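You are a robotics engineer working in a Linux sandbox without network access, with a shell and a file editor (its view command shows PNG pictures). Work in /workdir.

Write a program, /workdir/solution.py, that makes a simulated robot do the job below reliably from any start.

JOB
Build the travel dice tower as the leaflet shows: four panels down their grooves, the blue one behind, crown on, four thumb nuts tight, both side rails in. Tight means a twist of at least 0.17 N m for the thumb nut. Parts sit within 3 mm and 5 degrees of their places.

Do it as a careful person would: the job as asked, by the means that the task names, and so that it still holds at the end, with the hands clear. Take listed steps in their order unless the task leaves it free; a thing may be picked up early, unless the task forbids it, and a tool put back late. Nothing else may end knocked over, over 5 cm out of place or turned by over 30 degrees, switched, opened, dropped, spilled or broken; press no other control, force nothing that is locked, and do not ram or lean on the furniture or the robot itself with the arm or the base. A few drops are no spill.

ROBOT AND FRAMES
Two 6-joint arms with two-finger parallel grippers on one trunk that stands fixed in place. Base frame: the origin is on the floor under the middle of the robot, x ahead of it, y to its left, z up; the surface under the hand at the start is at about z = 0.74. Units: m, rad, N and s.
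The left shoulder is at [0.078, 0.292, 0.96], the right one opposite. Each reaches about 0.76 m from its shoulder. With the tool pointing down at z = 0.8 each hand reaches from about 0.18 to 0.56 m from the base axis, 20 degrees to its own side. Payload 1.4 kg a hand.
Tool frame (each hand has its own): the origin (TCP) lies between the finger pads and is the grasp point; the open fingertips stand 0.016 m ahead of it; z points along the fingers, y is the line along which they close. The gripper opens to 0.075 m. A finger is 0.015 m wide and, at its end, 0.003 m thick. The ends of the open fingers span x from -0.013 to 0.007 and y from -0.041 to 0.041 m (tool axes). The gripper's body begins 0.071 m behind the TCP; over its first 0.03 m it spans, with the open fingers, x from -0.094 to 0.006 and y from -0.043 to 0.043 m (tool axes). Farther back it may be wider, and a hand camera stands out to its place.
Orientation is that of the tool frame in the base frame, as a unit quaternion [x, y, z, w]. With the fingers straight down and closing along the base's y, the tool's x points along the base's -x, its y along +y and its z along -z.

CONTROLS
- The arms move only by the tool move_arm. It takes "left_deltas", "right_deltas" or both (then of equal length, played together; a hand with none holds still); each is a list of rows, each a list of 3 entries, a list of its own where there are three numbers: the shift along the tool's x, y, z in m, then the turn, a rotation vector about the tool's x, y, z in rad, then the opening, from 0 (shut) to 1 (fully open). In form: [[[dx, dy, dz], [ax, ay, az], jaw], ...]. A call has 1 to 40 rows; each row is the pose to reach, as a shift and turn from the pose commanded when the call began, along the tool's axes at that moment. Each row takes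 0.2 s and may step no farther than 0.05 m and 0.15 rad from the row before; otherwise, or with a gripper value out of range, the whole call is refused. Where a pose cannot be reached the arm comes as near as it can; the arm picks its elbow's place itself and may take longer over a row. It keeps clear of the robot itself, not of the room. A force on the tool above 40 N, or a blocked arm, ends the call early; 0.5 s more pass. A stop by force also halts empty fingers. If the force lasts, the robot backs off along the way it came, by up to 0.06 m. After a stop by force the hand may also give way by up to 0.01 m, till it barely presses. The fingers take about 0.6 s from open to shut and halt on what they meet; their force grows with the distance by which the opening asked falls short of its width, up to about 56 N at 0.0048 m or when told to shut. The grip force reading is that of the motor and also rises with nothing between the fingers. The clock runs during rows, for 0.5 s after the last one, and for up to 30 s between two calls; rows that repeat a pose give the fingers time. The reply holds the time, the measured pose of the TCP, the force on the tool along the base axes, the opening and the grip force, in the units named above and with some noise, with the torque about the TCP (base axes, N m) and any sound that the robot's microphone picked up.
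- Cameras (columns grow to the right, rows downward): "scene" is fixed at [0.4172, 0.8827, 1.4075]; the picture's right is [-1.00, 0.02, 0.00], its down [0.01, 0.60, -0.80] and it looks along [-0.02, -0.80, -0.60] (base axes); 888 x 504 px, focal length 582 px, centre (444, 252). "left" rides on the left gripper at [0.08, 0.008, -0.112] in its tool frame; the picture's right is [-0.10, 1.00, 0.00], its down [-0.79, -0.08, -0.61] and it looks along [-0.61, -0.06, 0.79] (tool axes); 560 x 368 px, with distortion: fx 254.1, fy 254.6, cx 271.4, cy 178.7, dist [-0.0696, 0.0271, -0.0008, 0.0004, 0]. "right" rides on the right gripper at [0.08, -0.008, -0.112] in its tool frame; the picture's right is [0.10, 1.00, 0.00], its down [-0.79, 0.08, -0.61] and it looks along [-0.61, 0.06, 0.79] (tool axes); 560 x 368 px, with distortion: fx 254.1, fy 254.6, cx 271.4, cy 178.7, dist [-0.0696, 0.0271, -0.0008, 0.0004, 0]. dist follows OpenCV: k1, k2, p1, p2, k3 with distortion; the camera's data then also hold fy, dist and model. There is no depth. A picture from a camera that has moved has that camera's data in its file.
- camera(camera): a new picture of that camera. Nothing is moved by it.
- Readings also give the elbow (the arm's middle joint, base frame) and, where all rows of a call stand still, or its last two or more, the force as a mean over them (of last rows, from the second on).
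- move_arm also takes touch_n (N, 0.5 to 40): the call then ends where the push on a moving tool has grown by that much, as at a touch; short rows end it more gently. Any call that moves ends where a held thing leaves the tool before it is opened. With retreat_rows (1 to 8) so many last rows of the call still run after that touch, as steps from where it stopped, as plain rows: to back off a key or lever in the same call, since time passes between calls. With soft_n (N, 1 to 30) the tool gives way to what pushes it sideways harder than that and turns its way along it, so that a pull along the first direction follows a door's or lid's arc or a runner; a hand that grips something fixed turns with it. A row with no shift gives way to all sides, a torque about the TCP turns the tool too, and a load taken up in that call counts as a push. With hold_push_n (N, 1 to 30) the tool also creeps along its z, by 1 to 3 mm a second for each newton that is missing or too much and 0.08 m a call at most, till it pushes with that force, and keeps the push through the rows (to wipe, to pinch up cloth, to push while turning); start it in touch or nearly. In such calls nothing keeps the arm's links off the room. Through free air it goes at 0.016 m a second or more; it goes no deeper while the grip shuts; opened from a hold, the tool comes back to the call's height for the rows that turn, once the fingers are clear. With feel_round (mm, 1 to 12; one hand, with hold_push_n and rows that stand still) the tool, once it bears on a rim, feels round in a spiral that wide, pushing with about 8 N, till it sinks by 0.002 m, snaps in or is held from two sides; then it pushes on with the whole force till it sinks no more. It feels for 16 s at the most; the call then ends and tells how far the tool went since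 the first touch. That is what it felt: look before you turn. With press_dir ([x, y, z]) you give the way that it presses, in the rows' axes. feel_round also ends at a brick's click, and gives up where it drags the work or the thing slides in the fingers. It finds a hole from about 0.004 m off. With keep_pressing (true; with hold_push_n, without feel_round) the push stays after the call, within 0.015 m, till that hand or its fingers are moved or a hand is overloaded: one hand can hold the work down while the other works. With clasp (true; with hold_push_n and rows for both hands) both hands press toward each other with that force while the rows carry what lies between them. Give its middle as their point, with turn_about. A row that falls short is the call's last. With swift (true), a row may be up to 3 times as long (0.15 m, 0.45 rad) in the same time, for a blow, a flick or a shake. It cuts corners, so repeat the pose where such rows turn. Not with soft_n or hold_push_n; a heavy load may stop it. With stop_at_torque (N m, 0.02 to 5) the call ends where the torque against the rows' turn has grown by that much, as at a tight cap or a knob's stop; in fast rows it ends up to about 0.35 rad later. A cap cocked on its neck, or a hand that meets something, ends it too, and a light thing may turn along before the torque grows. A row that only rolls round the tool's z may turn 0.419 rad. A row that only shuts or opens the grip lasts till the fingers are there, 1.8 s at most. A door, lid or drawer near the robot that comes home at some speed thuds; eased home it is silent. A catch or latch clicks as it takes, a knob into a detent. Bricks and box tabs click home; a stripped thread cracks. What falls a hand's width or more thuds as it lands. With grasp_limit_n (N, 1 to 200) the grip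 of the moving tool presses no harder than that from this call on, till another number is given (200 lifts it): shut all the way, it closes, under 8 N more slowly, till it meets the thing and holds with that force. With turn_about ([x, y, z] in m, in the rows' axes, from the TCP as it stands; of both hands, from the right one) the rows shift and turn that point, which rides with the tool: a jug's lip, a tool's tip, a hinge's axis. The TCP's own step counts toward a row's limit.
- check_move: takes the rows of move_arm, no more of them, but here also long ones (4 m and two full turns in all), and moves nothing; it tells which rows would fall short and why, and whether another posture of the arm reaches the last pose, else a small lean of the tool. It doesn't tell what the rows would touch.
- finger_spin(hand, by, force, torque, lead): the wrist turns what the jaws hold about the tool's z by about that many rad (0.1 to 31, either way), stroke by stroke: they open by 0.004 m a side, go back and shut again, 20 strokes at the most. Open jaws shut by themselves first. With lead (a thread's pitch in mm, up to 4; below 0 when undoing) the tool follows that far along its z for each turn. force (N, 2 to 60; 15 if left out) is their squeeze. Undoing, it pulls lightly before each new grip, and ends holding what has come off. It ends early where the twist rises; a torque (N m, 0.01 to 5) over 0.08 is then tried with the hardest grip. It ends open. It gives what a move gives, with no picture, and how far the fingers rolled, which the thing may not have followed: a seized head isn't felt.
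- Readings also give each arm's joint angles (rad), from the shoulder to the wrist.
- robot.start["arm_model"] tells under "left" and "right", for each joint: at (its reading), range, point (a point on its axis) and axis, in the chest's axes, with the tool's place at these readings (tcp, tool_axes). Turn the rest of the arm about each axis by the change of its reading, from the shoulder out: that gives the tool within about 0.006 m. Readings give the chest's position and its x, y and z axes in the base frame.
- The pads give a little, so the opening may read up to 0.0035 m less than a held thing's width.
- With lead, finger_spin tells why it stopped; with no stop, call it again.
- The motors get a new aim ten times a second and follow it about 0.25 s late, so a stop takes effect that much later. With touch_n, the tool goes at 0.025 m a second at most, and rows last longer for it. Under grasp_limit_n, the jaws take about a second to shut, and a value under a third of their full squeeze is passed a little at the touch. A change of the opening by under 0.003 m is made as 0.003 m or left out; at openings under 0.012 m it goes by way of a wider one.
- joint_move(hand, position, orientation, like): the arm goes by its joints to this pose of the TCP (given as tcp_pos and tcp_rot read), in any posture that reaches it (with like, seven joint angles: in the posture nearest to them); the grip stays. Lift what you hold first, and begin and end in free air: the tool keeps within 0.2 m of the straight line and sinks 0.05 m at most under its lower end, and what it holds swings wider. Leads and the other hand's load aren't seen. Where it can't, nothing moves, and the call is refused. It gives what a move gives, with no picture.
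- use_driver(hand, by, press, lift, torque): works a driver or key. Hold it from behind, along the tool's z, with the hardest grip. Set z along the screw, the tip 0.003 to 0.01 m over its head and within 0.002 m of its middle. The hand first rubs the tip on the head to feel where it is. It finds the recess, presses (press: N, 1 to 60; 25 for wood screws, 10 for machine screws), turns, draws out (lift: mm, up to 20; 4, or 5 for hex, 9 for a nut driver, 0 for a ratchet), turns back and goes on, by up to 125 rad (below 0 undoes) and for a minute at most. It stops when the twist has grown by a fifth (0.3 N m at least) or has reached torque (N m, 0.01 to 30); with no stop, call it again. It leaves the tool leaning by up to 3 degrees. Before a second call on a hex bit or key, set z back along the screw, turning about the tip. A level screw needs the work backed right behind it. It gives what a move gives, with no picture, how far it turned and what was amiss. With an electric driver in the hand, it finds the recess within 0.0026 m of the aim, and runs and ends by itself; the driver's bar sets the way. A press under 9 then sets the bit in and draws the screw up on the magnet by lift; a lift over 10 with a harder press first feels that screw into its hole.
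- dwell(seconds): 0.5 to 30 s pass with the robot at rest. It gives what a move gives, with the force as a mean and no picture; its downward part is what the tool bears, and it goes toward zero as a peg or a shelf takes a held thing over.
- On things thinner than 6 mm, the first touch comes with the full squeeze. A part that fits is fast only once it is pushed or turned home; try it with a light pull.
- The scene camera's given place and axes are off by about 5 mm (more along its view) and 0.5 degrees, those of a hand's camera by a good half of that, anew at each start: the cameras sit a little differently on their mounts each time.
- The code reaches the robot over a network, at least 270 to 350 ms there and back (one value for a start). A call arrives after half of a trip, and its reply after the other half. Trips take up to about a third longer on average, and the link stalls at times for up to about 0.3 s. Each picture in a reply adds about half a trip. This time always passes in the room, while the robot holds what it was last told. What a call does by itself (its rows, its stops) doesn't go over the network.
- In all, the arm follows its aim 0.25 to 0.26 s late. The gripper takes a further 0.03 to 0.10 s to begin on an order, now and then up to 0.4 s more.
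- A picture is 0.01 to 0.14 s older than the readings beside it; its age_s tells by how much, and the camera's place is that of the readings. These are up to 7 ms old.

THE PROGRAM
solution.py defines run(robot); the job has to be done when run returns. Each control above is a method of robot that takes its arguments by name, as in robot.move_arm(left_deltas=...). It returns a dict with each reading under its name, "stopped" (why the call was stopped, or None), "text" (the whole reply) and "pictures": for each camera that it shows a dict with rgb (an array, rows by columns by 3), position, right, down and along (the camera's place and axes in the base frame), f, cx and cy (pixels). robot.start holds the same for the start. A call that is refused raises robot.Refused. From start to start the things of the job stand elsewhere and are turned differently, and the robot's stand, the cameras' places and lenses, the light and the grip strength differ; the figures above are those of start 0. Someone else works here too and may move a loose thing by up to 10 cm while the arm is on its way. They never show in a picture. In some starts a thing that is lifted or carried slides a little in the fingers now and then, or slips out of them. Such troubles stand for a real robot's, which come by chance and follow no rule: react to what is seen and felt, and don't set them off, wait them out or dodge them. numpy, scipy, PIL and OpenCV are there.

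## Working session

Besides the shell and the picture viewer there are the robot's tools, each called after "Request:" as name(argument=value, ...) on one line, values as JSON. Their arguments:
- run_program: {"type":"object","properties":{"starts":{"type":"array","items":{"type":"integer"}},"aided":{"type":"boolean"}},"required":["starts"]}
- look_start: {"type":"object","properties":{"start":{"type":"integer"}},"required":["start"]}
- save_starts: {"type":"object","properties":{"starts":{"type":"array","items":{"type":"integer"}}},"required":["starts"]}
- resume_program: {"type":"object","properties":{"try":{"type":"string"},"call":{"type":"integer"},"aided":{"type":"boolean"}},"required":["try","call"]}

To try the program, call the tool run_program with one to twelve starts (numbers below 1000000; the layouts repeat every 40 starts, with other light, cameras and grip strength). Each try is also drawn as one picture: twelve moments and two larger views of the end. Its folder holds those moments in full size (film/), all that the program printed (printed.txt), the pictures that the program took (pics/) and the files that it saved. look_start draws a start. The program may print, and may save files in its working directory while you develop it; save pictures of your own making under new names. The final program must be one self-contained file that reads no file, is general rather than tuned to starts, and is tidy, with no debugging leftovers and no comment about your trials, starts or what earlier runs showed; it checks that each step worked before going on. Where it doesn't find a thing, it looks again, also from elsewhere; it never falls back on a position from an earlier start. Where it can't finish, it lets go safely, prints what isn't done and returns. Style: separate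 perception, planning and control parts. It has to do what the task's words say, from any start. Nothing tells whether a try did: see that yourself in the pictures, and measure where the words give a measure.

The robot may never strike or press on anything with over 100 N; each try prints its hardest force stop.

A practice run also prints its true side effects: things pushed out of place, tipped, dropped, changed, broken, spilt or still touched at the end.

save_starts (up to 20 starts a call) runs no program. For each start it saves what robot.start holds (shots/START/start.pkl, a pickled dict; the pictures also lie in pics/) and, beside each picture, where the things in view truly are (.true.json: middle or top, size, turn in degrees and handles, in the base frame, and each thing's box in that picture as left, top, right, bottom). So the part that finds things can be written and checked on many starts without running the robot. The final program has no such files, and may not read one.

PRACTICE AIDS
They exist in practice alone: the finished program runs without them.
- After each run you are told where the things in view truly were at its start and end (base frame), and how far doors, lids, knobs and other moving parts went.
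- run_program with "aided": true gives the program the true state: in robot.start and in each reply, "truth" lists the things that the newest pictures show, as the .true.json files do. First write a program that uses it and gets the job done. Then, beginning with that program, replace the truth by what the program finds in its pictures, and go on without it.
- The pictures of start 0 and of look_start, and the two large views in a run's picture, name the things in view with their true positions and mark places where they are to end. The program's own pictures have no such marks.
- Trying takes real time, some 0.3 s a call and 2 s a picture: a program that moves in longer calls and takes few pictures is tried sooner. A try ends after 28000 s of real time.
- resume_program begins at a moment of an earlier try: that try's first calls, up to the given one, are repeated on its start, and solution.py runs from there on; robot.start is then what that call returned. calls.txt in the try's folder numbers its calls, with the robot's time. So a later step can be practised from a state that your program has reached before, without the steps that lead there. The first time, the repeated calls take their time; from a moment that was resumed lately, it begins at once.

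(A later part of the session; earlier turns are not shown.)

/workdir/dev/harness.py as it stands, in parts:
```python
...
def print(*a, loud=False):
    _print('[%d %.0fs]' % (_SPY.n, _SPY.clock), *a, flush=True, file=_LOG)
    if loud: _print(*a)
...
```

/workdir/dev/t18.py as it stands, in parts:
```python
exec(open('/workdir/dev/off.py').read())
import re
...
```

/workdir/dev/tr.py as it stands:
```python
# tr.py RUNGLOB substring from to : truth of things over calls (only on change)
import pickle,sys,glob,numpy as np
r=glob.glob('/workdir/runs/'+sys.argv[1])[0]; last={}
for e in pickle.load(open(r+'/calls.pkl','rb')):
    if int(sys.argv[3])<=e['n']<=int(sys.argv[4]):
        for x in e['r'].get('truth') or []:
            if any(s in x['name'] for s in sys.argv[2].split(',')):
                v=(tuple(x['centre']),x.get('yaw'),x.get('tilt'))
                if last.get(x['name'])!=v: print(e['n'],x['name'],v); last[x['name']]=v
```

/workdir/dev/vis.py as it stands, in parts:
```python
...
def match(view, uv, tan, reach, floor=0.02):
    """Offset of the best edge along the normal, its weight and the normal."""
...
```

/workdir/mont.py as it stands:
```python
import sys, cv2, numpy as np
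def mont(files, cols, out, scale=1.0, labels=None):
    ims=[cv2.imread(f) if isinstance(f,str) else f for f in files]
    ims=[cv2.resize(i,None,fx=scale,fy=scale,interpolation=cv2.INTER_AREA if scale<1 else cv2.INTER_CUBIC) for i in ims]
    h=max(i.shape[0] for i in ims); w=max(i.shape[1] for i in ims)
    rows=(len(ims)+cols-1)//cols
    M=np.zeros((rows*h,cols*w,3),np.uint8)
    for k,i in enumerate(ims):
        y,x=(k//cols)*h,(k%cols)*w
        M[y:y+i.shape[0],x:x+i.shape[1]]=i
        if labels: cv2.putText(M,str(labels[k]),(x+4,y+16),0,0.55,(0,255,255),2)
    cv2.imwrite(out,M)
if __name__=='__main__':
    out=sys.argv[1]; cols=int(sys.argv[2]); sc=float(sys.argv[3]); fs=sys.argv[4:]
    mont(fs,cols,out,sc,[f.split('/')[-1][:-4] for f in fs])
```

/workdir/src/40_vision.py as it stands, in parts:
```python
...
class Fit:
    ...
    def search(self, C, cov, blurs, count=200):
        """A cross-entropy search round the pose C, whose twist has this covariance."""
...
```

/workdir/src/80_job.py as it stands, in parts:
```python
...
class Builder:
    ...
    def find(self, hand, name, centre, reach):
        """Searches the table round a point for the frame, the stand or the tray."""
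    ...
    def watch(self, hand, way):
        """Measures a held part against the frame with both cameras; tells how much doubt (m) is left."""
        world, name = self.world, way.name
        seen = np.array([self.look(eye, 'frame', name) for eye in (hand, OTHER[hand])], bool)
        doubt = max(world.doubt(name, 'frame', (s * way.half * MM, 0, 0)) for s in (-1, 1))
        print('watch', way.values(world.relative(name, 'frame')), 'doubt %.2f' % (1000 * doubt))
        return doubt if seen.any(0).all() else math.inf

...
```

View /workdir/v/m.png

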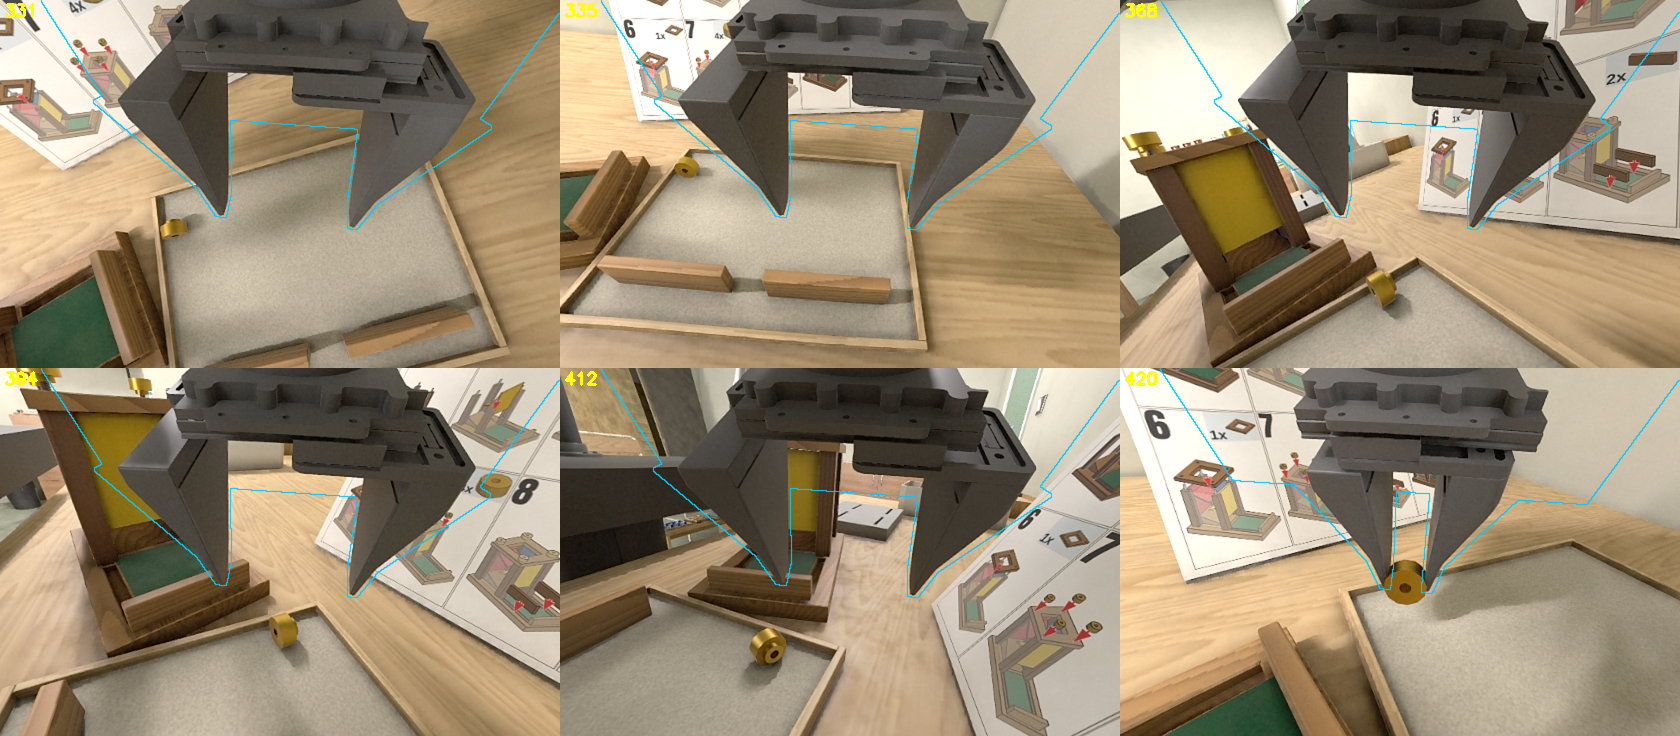

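```bash
cd /workdir && cat src/10_geometry.py src/20_arm.py; cat dev/ed.py
```

```text
"""Builds the travel dice tower with two soft arms and their hand cameras.

Geometry    poses, the arms' kinematics and the shapes of the parts
Perception  fits those shapes to pictures and learns the arms' errors from them
Planning    chooses the frame's place, grips, view points and free paths
Control     moves the arms
The job     the leaflet's steps, each checked before the next
"""
import functools
import itertools
import math

import cv2
import numpy as np
from scipy.sparse.csgraph import dijkstra
from scipy.spatial.transform import Rotation

# ======================================================================
# Geometry
# ======================================================================

MM = 0.001
TABLE = 0.74


def rot(v):
    return cv2.Rodrigues(np.asarray(v, float))[0]


def rotvec(R):
    v = np.array([R[2, 1] - R[1, 2], R[0, 2] - R[2, 0], R[1, 0] - R[0, 1]]) / 2
    sine, cosine = np.linalg.norm(v), (np.trace(R) - 1) / 2
    if cosine < -0.99:
        return cv2.Rodrigues(np.ascontiguousarray(R))[0].ravel()
    return v * (math.atan2(sine, cosine) / sine if sine > 1e-9 else 1.0)


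def pose(R=None, p=(0, 0, 0)):
    T = np.eye(4)
    if R is not None:
        T[:3, :3] = R
    T[:3, 3] = p
    return T


def shift(x=0.0, y=0.0, z=0.0):
    """A translation; arrays give a stack of them."""
    x, y, z = np.broadcast_arrays(x, y, z)
    T = np.tile(np.eye(4), x.shape + (1, 1))
    T[..., 0, 3], T[..., 1, 3], T[..., 2, 3] = x, y, z
    return T


def turn(axis, angle):
    """A turn about 'x', 'y' or 'z'; an array of angles gives a stack of them."""
    i, j = {'x': (1, 2), 'y': (2, 0), 'z': (0, 1)}[axis]
    T = np.tile(np.eye(4), np.shape(angle) + (1, 1))
    T[..., i, i] = T[..., j, j] = np.cos(angle)
    T[..., j, i] = np.sin(angle)
    T[..., i, j] = -np.sin(angle)
    return T


def flat(x, y, z, yaw):
    return shift(x, y, z) @ turn('z', yaw)


def yaw_of(T):
    return math.atan2(T[1, 0], T[0, 0])


def inv(T):
    out = np.zeros_like(T)
    out[..., :3, :3] = np.swapaxes(T[..., :3, :3], -1, -2)
    out[..., :3, 3] = -(out[..., :3, :3] @ T[..., :3, 3:])[..., 0]
    out[..., 3, 3] = 1
    return out


def apply(T, P):
    """Points (n, 3) moved by a pose or by a stack of poses."""
    P = np.asarray(P, float)
    return P @ np.swapaxes(T[..., :3, :3], -1, -2) + (T[..., None, :3, 3] if P.ndim > 1 else T[..., :3, 3])


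def twist(x):
    return pose(rot(x[3:]), x[:3])


def untwist(T):
    return np.r_[T[:3, 3], rotvec(T[:3, :3])]


def adjoint(T):
    R = T[:3, :3]
    return np.block([[R, np.cross(T[:3, 3], R.T).T], [np.zeros((3, 3)), R]])


def apart(A, B):
    """Distance and angle between two poses."""
    d = untwist(inv(A) @ B)
    return np.linalg.norm(d[:3]), np.linalg.norm(d[3:])


def between(A, B, count):
    """Poses on the straight way from A (left out) to B."""
    d = untwist(inv(A) @ B)
    return [A @ twist(d * k / count) for k in range(1, count + 1)]


def through(poses, step, angle):
    """Poses along straight ways from the first of these to the last, no farther apart than told."""
    way = []
    for A, B in zip(poses, poses[1:]):
        way += between(A, B, max(1, math.ceil(np.max(apart(A, B) / np.array([step, angle])))))
    return way


def wrap(angle, period=2 * math.pi):
    return (angle + period / 2) % period - period / 2


def ramp(x, low, high):
    return np.clip((x - low) / (high - low), 0, 1)


def lattice(*axes):
    return np.column_stack([a.ravel() for a in np.meshgrid(*axes, indexing='ij')]).astype(float)


# ---------------------------------------------------------------------- arms

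SIDE = {'left': 1.0, 'right': -1.0}
OTHER = {'left': 'right', 'right': 'left'}
OPENING = 0.075
JOINT_RANGE = np.array([[-2.583, 3.019], [-1.536, 2.059], [0.035, 3.054],
                        [-1.536, 1.536], [0.035, 3.107], [-2.059, 2.059]])
JOINT_AXIS = 'zyyyxz'
UPPER_ARM, FOREARM, STRAIGHT_ELBOW = 0.264, math.hypot(0.245, 0.06), math.atan2(0.06, 0.245)
DOWN = np.diag([-1.0, 1.0, -1.0, 1.0])
FLANGE = shift(-0.044, 0, -0.1663) @ DOWN
# link, mass and its middle in that link
MASSES = [(1, 1.5, (0, 0, 0.13)), (2, 1.0, (0.12, 0, 0.05)), (3, 0.45, (0, 0, -0.05)),
          (4, 0.4, (-0.02, 0, -0.01)), (5, 0.75, (-0.045, 0, -0.07))]


def joint_signs(hand):
    s = SIDE[hand]
    return np.array([-s, 1, 1, 1, s, s])


def shoulder(hand):
    return shift(0.06, 0.3 * SIDE[hand], 0.96)


def links(hand, q, base=None):
    """The six links' poses and the tool's, for one set of joint angles or a stack."""
    a = (np.asarray(q) - [0, 0, math.pi / 2, math.pi / 2, math.pi / 2, 0]) * joint_signs(hand)
    steps = [(0, 0, 0), (0.02, 0, 0), (0, 0, 0.264), (0.245, 0, 0.06), (0, 0, -0.074), (0, 0, 0)]
    T, out = shoulder(hand) if base is None else base, []
    for k, step in enumerate(steps):
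        T = T @ pose(None, step) @ turn(JOINT_AXIS[k], a[..., k])
        out.append(T)
    return out + [T @ FLANGE]


def joint_axes(hand, chain):
    return [s * T[..., :3, 'xyz'.index(axis)] for T, axis, s in zip(chain, JOINT_AXIS, joint_signs(hand))]


def gravity_torques(hand, q):
    chain = links(hand, q)
    axes = joint_axes(hand, chain)
    torque = np.zeros(np.shape(q))
    for link, mass, middle in MASSES:
        p = apply(chain[link], middle)
        for j in range(1, link + 1):
            d = p - chain[j][..., :3, 3]
            torque[..., j] += 9.81 * mass * (d[..., 0] * axes[j][..., 1] - d[..., 1] * axes[j][..., 0])
    return torque


def slack_of(q):
    """How much farther the arm could go (m) before it is stretched out or a joint is at its end."""
    span = np.sqrt(UPPER_ARM ** 2 + FOREARM ** 2 + 2 * UPPER_ARM * FOREARM * np.cos(q[..., 2] - STRAIGHT_ELBOW))
    room = np.minimum(q - JOINT_RANGE[:, 0], JOINT_RANGE[:, 1] - q).min(-1)
    return np.minimum(UPPER_ARM + FOREARM - span, 0.15 * room)


def solve_joints(hand, T):
    """Joint angles for tool poses, and the reach that is left over (m; below 0: out of reach)."""
    s = SIDE[hand]
    w = (T @ inv(FLANGE))[..., :3, 3] - shoulder(hand)[:3, 3]
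    swing = np.arctan2(w[..., 1], w[..., 0])
    M = turn('z', -swing) @ T @ DOWN
    pitch = np.arctan2(M[..., 0, 2], M[..., 2, 2])
    lean = np.arcsin(np.clip(-M[..., 1, 2], -1, 1))
    roll = np.arctan2(M[..., 1, 0], M[..., 1, 1])
    r = np.hypot(w[..., 0], w[..., 1]) - 0.02 + 0.074 * np.sin(pitch)
    h = w[..., 2] + 0.074 * np.cos(pitch)
    bend = np.arccos(np.clip((r * r + h * h - UPPER_ARM ** 2 - FOREARM ** 2) / (2 * UPPER_ARM * FOREARM), -1, 1))
    lift = np.arctan2(r, h) - np.arctan2(FOREARM * np.sin(bend), UPPER_ARM + FOREARM * np.cos(bend))
    elbow = bend + STRAIGHT_ELBOW
    q = np.stack([-s * swing, lift, elbow, pitch - lift - elbow + math.pi, math.pi / 2 + s * lean, s * roll], -1)
    return q, np.minimum(UPPER_ARM + FOREARM - np.hypot(r, h), slack_of(q))


def within_reach(hand, poses, solve=solve_joints):
    """These tool poses; any that is out of reach is tipped away from the shoulder, as little as will do."""
    toward = poses[:, :3, 3] - shoulder(hand)[:3, 3]
    about = flat(*poses[:, :3, 3].T, np.arctan2(toward[:, 1], toward[:, 0]))
    tipped = about @ turn('y', -np.arange(0, 0.17, 0.01))[:, None] @ inv(about) @ poses
    return tipped[np.minimum(solve(hand, tipped)[1], 1.5 * MM).argmax(0), np.arange(len(poses))]


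def hand_down(yaw, pitch):
    """A tool pointing down; with pitch > 0 its wrist leans toward its camera's side."""
    return turn('z', yaw) @ DOWN @ turn('y', -np.asarray(pitch))


def hand_balls(opening):
    """Balls (x, y, z, radius in the tool frame) that cover the gripper and its camera."""
    balls = []
    for s in (-1, 1):
        for x, out, z, r in [(1, 2, 13, 3), (-7, 2, 12, 3), (2, 3, 3, 4), (-10, 3, 3, 4), (0, 5, -12, 6),
                             (-17, 5, -12, 6), (0, 8, -32, 9), (-28, 8, -32, 9), (-2, 14, -55, 14), (-48, 12, -55, 13)]:
            balls.append((x, s * (opening / MM / 2 + out), z, r))
        balls += [(x, s * 27, -90, 21) for x in (-12, -44, -76)] + [(-87, s * y, -78, 11) for y in (12, 36)]
    balls += [(-12, 0, -90, 21), (-76, 0, -90, 21), (-44, 0, -125, 42), (-44, 0, -170, 42),
              (30, 0, -125, 16), (88, 0, -122, 33)]
    return np.array(balls) * MM


def arm_balls(chain, tool_balls):
    """Middles and radii of balls over the whole arm, for a stack of link poses."""
    middles = [apply(chain[1], [(0, 0, z) for z in (0.16, 0.21, 0.264)]),
               apply(chain[2], [(x, 0, 0.06) for x in (0.06, 0.12, 0.18, 0.245)]),
               apply(chain[3], [(0.03, 0, -0.074), (-0.03, 0, -0.074)]),
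               apply(chain[6], tool_balls[:, :3])]
    return np.concatenate(middles, -2), np.r_[np.full(9, 0.045), tool_balls[:, 3]]
def sub(f,a,b):
    f='/workdir/src/'+[x for x in __import__('os').listdir('/workdir/src') if x.startswith(str(f))][0] if isinstance(f,int) else f
    s=open(f).read(); assert s.count(a)==1,(f,a,s.count(a)); open(f,'w').write(s.replace(a,b))
def cut(f,a,b,new):
    """replace from a up to (not including) b"""
    f='/workdir/src/'+[x for x in __import__('os').listdir('/workdir/src') if x.startswith(str(f))][0] if isinstance(f,int) else f
    s=open(f).read(); assert s.count(a)==1,(f,a,s.count(a)); i=s.index(a); j=len(s) if b is None else s.index(b,i+1); open(f,'w').write(s[:i]+new+s[j:])
```

```bash
cd /workdir && awk '/===== fit the blue/,/===== fit the clear/' runs/026_start68/log.txt | grep -v "see . \(crown\|frame\|tray\)" | cut -c1-170 | head -40; python dev/tr.py 026_start68 blue 100 140 | awk '!s[$4 $5 $6 $7 $8]++' | head -20
```

```text
[111 319s] ===== fit the blue
[113 333s]   see l stand True (0.77 n167 c1.0 s11) moved 0.5 0.1 0.5s
[113 333s]   see l blue True (0.65 n158 c1.0 s5) moved 1.3 0.7 0.2s
[118 344s] gripped blue 0.0039 [ 0.0005 -0.0008 -0.0009  0.0012  0.0041  0.0031]
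[120 346s]   see l blue True (0.80 n156 c1.0 s62) moved 16.3 5.7 0.2s
[123 358s]   see l blue True (0.66 n178 c1.0 s7) moved 1.4 0.5 0.2s
[124 358s]   see r blue True (0.35 n127 c1.0 s12) (0.64 n126 c1.0 s90) moved 11.9 5.5 0.4s
[124 358s] watch [42.7972 20.9188 10.609  -0.0123  0.1866 -0.0016] doubt 1.40
[126 365s]   see l blue True (0.77 n159 c1.0 s12) moved 2.7 1.1 0.2s
[127 365s]   see r blue False (0.46 n141 c0.6 s4) (0.52 n139 c0.6 s84) (0.91 n120 c1.0 s880) moved 0.0 0.0 0.5s
[127 365s] watch [40.6781 20.551  10.7173  0.0017  0.174   0.0046] doubt 23.33
[129 373s]   see l blue True (0.84 n141 c1.0 s4) moved 16.6 7.6 0.3s
[130 373s]   see r blue True (0.56 n151 c1.0 s55) moved 17.5 7.0 0.2s
[130 373s] watch [40.8706 21.2825 14.4215 -0.0094  0.195  -0.0013] doubt 2.18
[130 373s] fit the blue: the blue cannot be seen well enough over the frame
[135 389s]   see l blue True (0.78 n151 c1.0 s36) moved 2.6 2.2 0.2s
[136 389s]   see r blue True (0.55 n185 c1.0 s12) moved 2.9 1.5 0.2s
[136 389s] watch [29.1637 21.1738  2.9082  0.1071  0.1426  0.0102] doubt 0.63
[138 394s]   see l blue True (0.71 n160 c1.0 s15) moved 0.5 0.3 0.0s
[139 394s]   see r blue False (0.48 n194 c1.0 s5) (0.52 n190 c1.0 s19) (0.52 n190 c1.0 s19) moved 0.0 0.0 0.7s
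[139 394s] watch [30.5828 -2.0775 10.3271  0.0979  0.1559  0.001 ] doubt 0.69
[142 403s] steer [38.5  -2.   -4.    0.1   0.16] -> [34.2239 -1.731  -3.8716  0.1064  0.1546  0.001 ] [1.3, -0.9, -0.1]
[143 407s] steer [43.5   0.   -4.    0.1   0.08] -> [38.9353  0.6591 -4.1685  0.1104  0.0828  0.0001] [1.3, -1.3, -0.7]
[144 412s] steer [ 40.   0. -16.   0.   0.] -> [37.3853 -0.6389 -2.6366  0.0321 -0.0102 -0.0143] [-0.4, 1.2, 5.9]
[145 416s] steer [ 42.   0. -16.   0.  -0.] -> [36.968  -0.4243 -2.5455  0.0332 -0.0114 -0.0159] [2.7, -0.3, 7.4]
[146 420s] steer [ 42.   0. -16.   0.  -0.] -> [ 39.2535   0.3542 -15.4235   0.0138  -0.0083  -0.0004] [-2.6, 0.9, -0.6]
[147 423s] steer [ 39.5      0.     -70.4235] -> [ 37.5296  -0.2562 -67.6627   0.0081  -0.0035  -0.0019] [1.4, -0.8, -0.6]
[148 426s] steer [  39.5       0.     -122.6627] -> [  37.0801    1.3906 -119.867     0.0124   -0.0041   -0.0062] [0.2, -0.5, 0.7]
[149 428s] steer [  39.5    0.  -139.5] -> [  36.1557    1.2721 -133.8028    0.0138   -0.0066   -0.0082] [0.1, 0.0, 3.1]
[152 432s]   see l blue False (0.45 n47 c1.0 s2) moved 0.0 0.0 0.1s
[153 432s]   see r blue True (0.59 n43 c0.7 s0) moved 0.2 0.1 0.1s
[153 432s] seated [ 0.      0.0001  0.0002 -0.0006 -0.0012 -3.1415] 0.0010197564713781803
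[153 432s] ===== fit the clear
100 blue panel ((0.443, 0.308, 0.815), -90.0, 0)
119 blue panel ((0.44, 0.309, 0.843), -90.0, 1)
120 blue panel ((0.44, 0.309, 0.843), -90.0, 0)
121 blue panel ((0.365, 0.048, 0.967), 103.0, 0)
122 blue panel ((0.365, 0.048, 0.968), 103.0, 0)
128 blue panel ((0.365, 0.047, 0.968), 103.0, 0)
133 blue panel ((0.364, 0.04, 0.964), 101.0, 6)
136 blue panel ((0.364, 0.041, 0.964), 101.0, 6)
137 blue panel ((0.341, 0.042, 0.972), 102.0, 5)
140 blue panel ((0.34, 0.042, 0.957), 102.0, 5)
```

```bash
cd /workdir && cat > dev/obs.py <<'E'
import sys,re,glob,collections
S=collections.defaultdict(list)
for r in sorted(sum((glob.glob('/workdir/runs/'+a) for a in sys.argv[1:]),[])):
    cur=None; buf=[]
    for l in open(r+'/log.txt'):
        m=re.search(r'===== (\w+) the (.*)',l)
        if m: cur=m[2] if m[1]=='fit' and m[2] in('yellow','red','blue','clear') else None; S[cur].append('|')
        if not cur: continue
        m=re.match(r'\[(\d+) \d+s\]   see (.) '+cur+r' (\w+) .*\(([\d.]+) n\S+ c\S+ s(\d+)\) moved (\S+) (\S+)',l)
        if m: buf.append((int(m[1]),m[2],m[3],m[4],m[5],m[6]))
        m=re.match(r'\[(\d+) \d+s\] watch.*doubt (\S+)',l)
        if m:
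            o=[b for b in buf if b[0]==int(m[1])]
            S[cur].append(('%s%s'%(o[0][3][1:] if o[0][2]=='True' else 'F',':'+o[0][5] if float(o[0][5])>1.5 else '')) if o else 'N')
for k in ('yellow','red','blue','clear'): print(k,' '.join(S[k]))
E
python dev/obs.py '024*' '025*' '026*'; grep -h -A1 "gripped \(yellow\|red\|blue\|clear\)" runs/02[456]*/log.txt | grep see | awk '{print $5, $(NF-2)}' | sort | awk '{a[$1]=a[$1]" "$2} END{for(k in a) print k, a[k]}'
```

```text
yellow | .72 .68 | .77 .77 | .83 .82 | .62 .61 | .62 .55 | .71 .66 | .82 .80 | .85 .89 | .67 .81 | .51 .82:2.3 | .78:1.7 .61 | .79:2.2 .77 | .62 .61 | .76 .70 | .54 .56 | .58 .54
red | .73 .72 | .73 .73 | .77 .76 | .79 .70 | .81 .81 | .71 .70 | .69 .72 | .70 .65 | .66 .65 | .75 .69 | .63 .54 | .68 .68 | .70:2.1 .69 | .60 .64 | .63 .66 | .79:1.9 .77
blue | .80 .82 | .70 .82 | .72 .84 | .69 .67 | .85:4.1 .86 | .68 .67 | .78 .82 | .79:13.2 .52 .76 | .73:2.3 .86 | .86:1.7 .79 | .62:2.2 .57 | .71 .76 | .79:3.4 .82 | .64:11.9 F .56:17.5 .55:2.9 F | .71 .72 | .68:1.7 .75
clear | .72 .77 | .83 .76 | .78 .71 | .69 .69 .50 | .69:1.7 .81 | .77 .79 .82 .86 | .88 .79 | .73:2.1 .80 | .86 .87 | .87:3.8 .68 .83 | .60 .66 | .83 .75 .86 | .73 .49 .50:3.3 | .79 .77 .74 | .71 .68 .45 | .71 .60
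red  1.3 1.8 1.8 2.2 2.3 3.0 3.0 3.0 3.2 3.4 3.4 3.5 3.8 4.0 4.1 4.5
yellow  0.2 0.3 0.9 0.9 1.0 1.0 1.1 1.1 1.4 2.1 2.1 2.5 3.0 3.2 3.5 8.6
frame  0.1 0.1 0.1 0.2 0.2 0.2 0.3 0.4
clear  0.4 0.6 0.7 0.8 1.1 1.1 1.3 1.5 1.5 2.0 2.1 2.1 2.2 2.4 3.2 3.9
blue  0.7 0.9 1.1 16.3 2.3 2.5 2.6 2.8 3.1 3.1 3.2 3.2 3.9 4.4 4.8 5.6
```

```bash
cd /workdir && grep -h -A12 "steer \[ 48   0 -10\]" runs/02[3456]*/log.txt | grep "steer \[ 48\|seated" | sed 's/.*-> //; s/.*seated/   S/' | tr -d '[]' | awk '/S/{printf "  seat x%.1f z%.1f p%.3f\n",$2*1000,$4*1000,$6; next}{printf "%.1f %.1f %.3f; ",$1,$3,$4}' | paste - - | cut -c1-170
cat > /tmp/t.py <<'E'
exec(open('/workdir/dev/off.py').read())
import re
for r in sorted(_g.glob('/workdir/runs/02[56]*')):
    t=open(r+'/log.txt').read(); t=t[t.find('===== tighten'):t.find('===== fit the rail')]
    print(r[-11:],''.join(m[0] for m in re.findall(r'see . nut \d (\w+)',t)))
E
python /tmp/t.py
```

```text
46.9 -6.4 0.004;   seat x-0.0 z-0.6 p0.000	47.6 -6.3 0.002;   seat x0.5 z-0.4 p0.002
46.2 -6.3 0.011;   seat x0.4 z-0.2 p-0.002	46.9 -5.6 0.008;   seat x-0.3 z-0.4 p0.000
44.7 -7.8 0.009;   seat x0.1 z-0.1 p0.000	47.2 -7.2 0.004;   seat x0.0 z-0.4 p-0.000
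45.8 -6.9 0.008;   seat x0.6 z0.2 p0.002	46.5 -6.6 0.009;   seat x-0.2 z-0.5 p-0.001
46.8 -7.0 0.007;   seat x-0.0 z-0.6 p-0.001	47.4 -6.3 0.002;   seat x0.0 z-0.6 p0.003
47.0 -6.5 0.006;   seat x0.1 z-0.5 p0.002	47.2 -6.9 0.007;   seat x0.3 z-0.9 p0.003
46.9 -8.0 0.006;   seat x-0.1 z-0.5 p0.002	48.3 -6.8 -0.000;   seat x-0.4 z-0.7 p-0.003
45.9 -5.0 0.021; 45.8 -4.7 0.021; 45.9 -4.7 0.015;   seat x-0.2 z-0.4 p0.001	45.6 -7.4 0.012;   seat x0.3 z0.0 p0.001
46.8 -6.4 0.007;   seat x-0.0 z-0.9 p-0.003	45.8 -5.9 0.010;   seat x0.5 z0.7 p-0.003
45.9 -8.2 0.013;   seat x-0.1 z-0.7 p0.003	47.6 -6.6 0.003;   seat x-0.1 z-0.8 p0.002
45.5 -7.1 0.017;   seat x-0.1 z0.2 p-0.002	46.7 -5.9 0.002;   seat x-0.1 z-0.5 p-0.000
46.4 -6.8 0.009;   seat x0.2 z-0.3 p0.003	46.3 -7.0 0.014;   seat x0.2 z-0.5 p0.005
45.9 -6.3 0.004;   seat x0.5 z0.5 p-0.000	47.2 -6.3 0.002;   seat x0.1 z-0.3 p0.002
45.9 -8.6 0.013;   seat x0.3 z-0.4 p0.002	44.8 -2.6 0.022; 45.0 -2.9 0.021; 45.9 -4.2 0.017; 45.8 -3.9 0.019; 46.7 -4.4 0.018; 46.6 -4.2 0.014; 46.7 -4.2 0.017; 46.6 -4.1
45.8 -6.9 0.006;   seat x0.1 z-0.0 p0.003	46.6 -7.1 0.007;   seat x0.2 z-0.3 p-0.000
25_start115 TTTTTTTTTTTTTTTTTTTTTTTTTTTTTTTTTTTTTTTTTTTTTTTTTTTTTTT
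025_start51 TTTTTTTTTTTTTTTTTTTTTTTTTTTTTTTTTTTTTTTTTTTTTTTT
025_start66 TTTTTTTTTTTTTTTTTTTTTTTTTTTTTTTTTTTTTTTTTTTTTTTTT
025_start79 TTTTTTTTTTTTTTTTTTTTTTTTTTTTTTTTTTTTTTTTTTTTTTTT
026_start45 TTTTTTTTTTTTTTTTTTTTTTTTTTTTTTTTTTTTTTTTTTTTTTTTTTTTTT
026_start47 TTTTTTTTTTTTTTTTTTTTTTTTTTTTTTTTTTTTFFFFFFFFFFFFFFFFFFFFFFFFFFF
026_start49 FTTTTTTTTTTTTTTTTTTTTTTTTTTTTTTTTTTTTTTTTTTTTTTTTT
026_start55 TTTTTTTTTTTTTTTTTTTTTTTTTTTTTTTTTTTTTTTTTTTTTTTT
026_start59 TTTTTTTTTTTTTTTTTTTTTTTTTTTTTTTTTTTTTTTTTTTTTTTT
026_start68 TTTTTTTTTTTTTTTTTTTTTTTTTTTTTTTTTTFTTTTTTTTTTTTT
026_start70 TTTTTTTTTTTTFFFFFFFFFFFFFFFFFFFFFFFFFFF
026_start71 TTTTTTTTTTTTTTTTTTTTTTTTTTTTTTTTTTTTTTTTTTTTTTTTTT
```

```bash
cd /workdir && awk '/===== tighten the nut 1/,/===== tighten the nut 2/' runs/026_start49/log.txt | cut -c1-170 | head -22;  awk '/===== fit the nut 1/,/===== fit the nut 2/' runs/026_start49/log.txt | cut -c1-170 | tail -12;  awk '/===== fit the nut 4/,/===== tighten/' runs/026_start49/log.txt | cut -c1-170 | tail -7
```

```text
[357 855s] ===== tighten the nut 1
[360 870s]   see l crown True (0.85 n281 c1.0 s1) moved 0.1 0.0 0.3s
[360 870s]   see l frame True (0.78 n85 c1.0 s1) moved 0.1 0.0 0.3s
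[360 870s]   see l nut 1 False (0.33 n68 c0.3 s1) (0.34 n68 c0.3 s1) moved 0.0 0.0 0.2s
[368 888s]   see l crown True (0.88 n321 c1.0 s2) moved 0.2 0.1 0.2s
[368 888s]   see l frame True (0.78 n224 c1.0 s4) moved 0.1 0.0 0.1s
[368 888s]   see l nut 1 True (0.57 n85 c0.9 s2) moved 0.5 0.1 0.1s
[368 888s] stroke 5.8956001919932834 False False
[372 899s]   see l crown True (0.89 n304 c1.0 s2) moved 0.2 0.1 0.3s
[372 899s]   see l frame True (0.76 n227 c1.0 s5) moved 0.1 0.0 0.1s
[372 899s]   see l nut 1 True (0.56 n85 c0.9 s2) moved 0.5 0.0 0.1s
[372 899s] stroke 5.396105820175773 False False
[376 911s]   see l crown True (0.88 n303 c1.0 s2) moved 0.2 0.1 0.3s
[376 911s]   see l frame True (0.73 n227 c1.0 s5) moved 0.1 0.0 0.1s
[376 911s]   see l nut 1 True (0.54 n85 c0.9 s2) moved 0.7 0.0 0.1s
[376 911s] stroke 4.742093019188348 False False
[380 922s]   see l crown True (0.90 n301 c1.0 s2) moved 0.3 0.1 0.3s
[380 922s]   see l frame True (0.79 n230 c1.0 s3) moved 0.1 0.0 0.1s
[380 922s]   see l nut 1 True (0.60 n85 c0.9 s1) moved 0.4 0.0 0.1s
[380 922s] stroke 4.3387522864095365 False False
[384 934s]   see l crown True (0.89 n303 c1.0 s2) moved 0.2 0.1 0.3s
[384 934s]   see l frame True (0.74 n233 c1.0 s5) moved 0.1 0.0 0.1s
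[207 521s] steer [ 1.4403 -0.4191 -4.    ] -> [ 0.2175 -0.3134 -0.9755 -0.0033 -0.0043 -0.0051] [-2.8, -2.7, 0.6]
[208 524s] steer [ 0.   0.  -5.   0.   1.2] -> [ 0.0296 -0.7919 -1.3397 -0.0042  1.192  -0.0113] [-2.2, -8.2, -1.1]
[209 525s] steer [0.  0.  6.  0.  1.2] -> [-2.9191 -0.7672 -0.4585  0.0026  1.1924  0.0098] [0.2, -1.2, -2.7]
[210 526s] steer [ 0.   0.  -3.   0.   1.2] -> [-2.8328 -0.584  -0.6587  0.0007  1.1921  0.0081] [0.9, 1.6, 2.6]
[213 530s]   see l crown True (0.78 n255 c1.0 s5) moved 1.4 0.3 0.3s
[213 530s]   see l frame True (0.78 n563 c1.0 s3) moved 0.2 0.2 0.1s
[213 530s]   see l nut 1 True (0.63 n58 c1.0 s1) moved 0.9 0.0 0.1s
[214 530s]   see r crown True (0.77 n338 c1.0 s2) moved 0.2 0.0 0.3s
[214 530s]   see r frame False (0.43 n157 c1.0 s4) moved 0.0 0.0 0.3s
[214 530s]   see r nut 1 True (0.67 n71 c0.9 s1) moved 0.1 0.1 0.1s
[214 530s] seated [ 0.     -0.0003  0.0068  0.0012 -0.0011  2.0944] 0.0003472741204759802
[214 530s] ===== fit the nut 2
[356 855s]   see l frame True (0.65 n274 c0.6 s3) moved 0.3 0.1 0.1s
[356 855s]   see l nut 4 True (0.58 n30 c1.0 s0) moved 0.3 0.0 0.1s
[357 855s]   see r crown True (0.80 n229 c1.0 s2) moved 0.1 0.1 0.4s
[357 855s]   see r frame False (0.45 n30 c1.0 s0) moved 0.0 0.0 0.3s
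[357 855s]   see r nut 4 True (0.58 n70 c0.9 s2) moved 0.4 0.0 0.1s
[357 855s] seated [ 0.0003  0.0001  0.0061  0.0003 -0.0008  1.0472] 0.0003822555657004472
[357 855s] ===== tighten the nut 1
```

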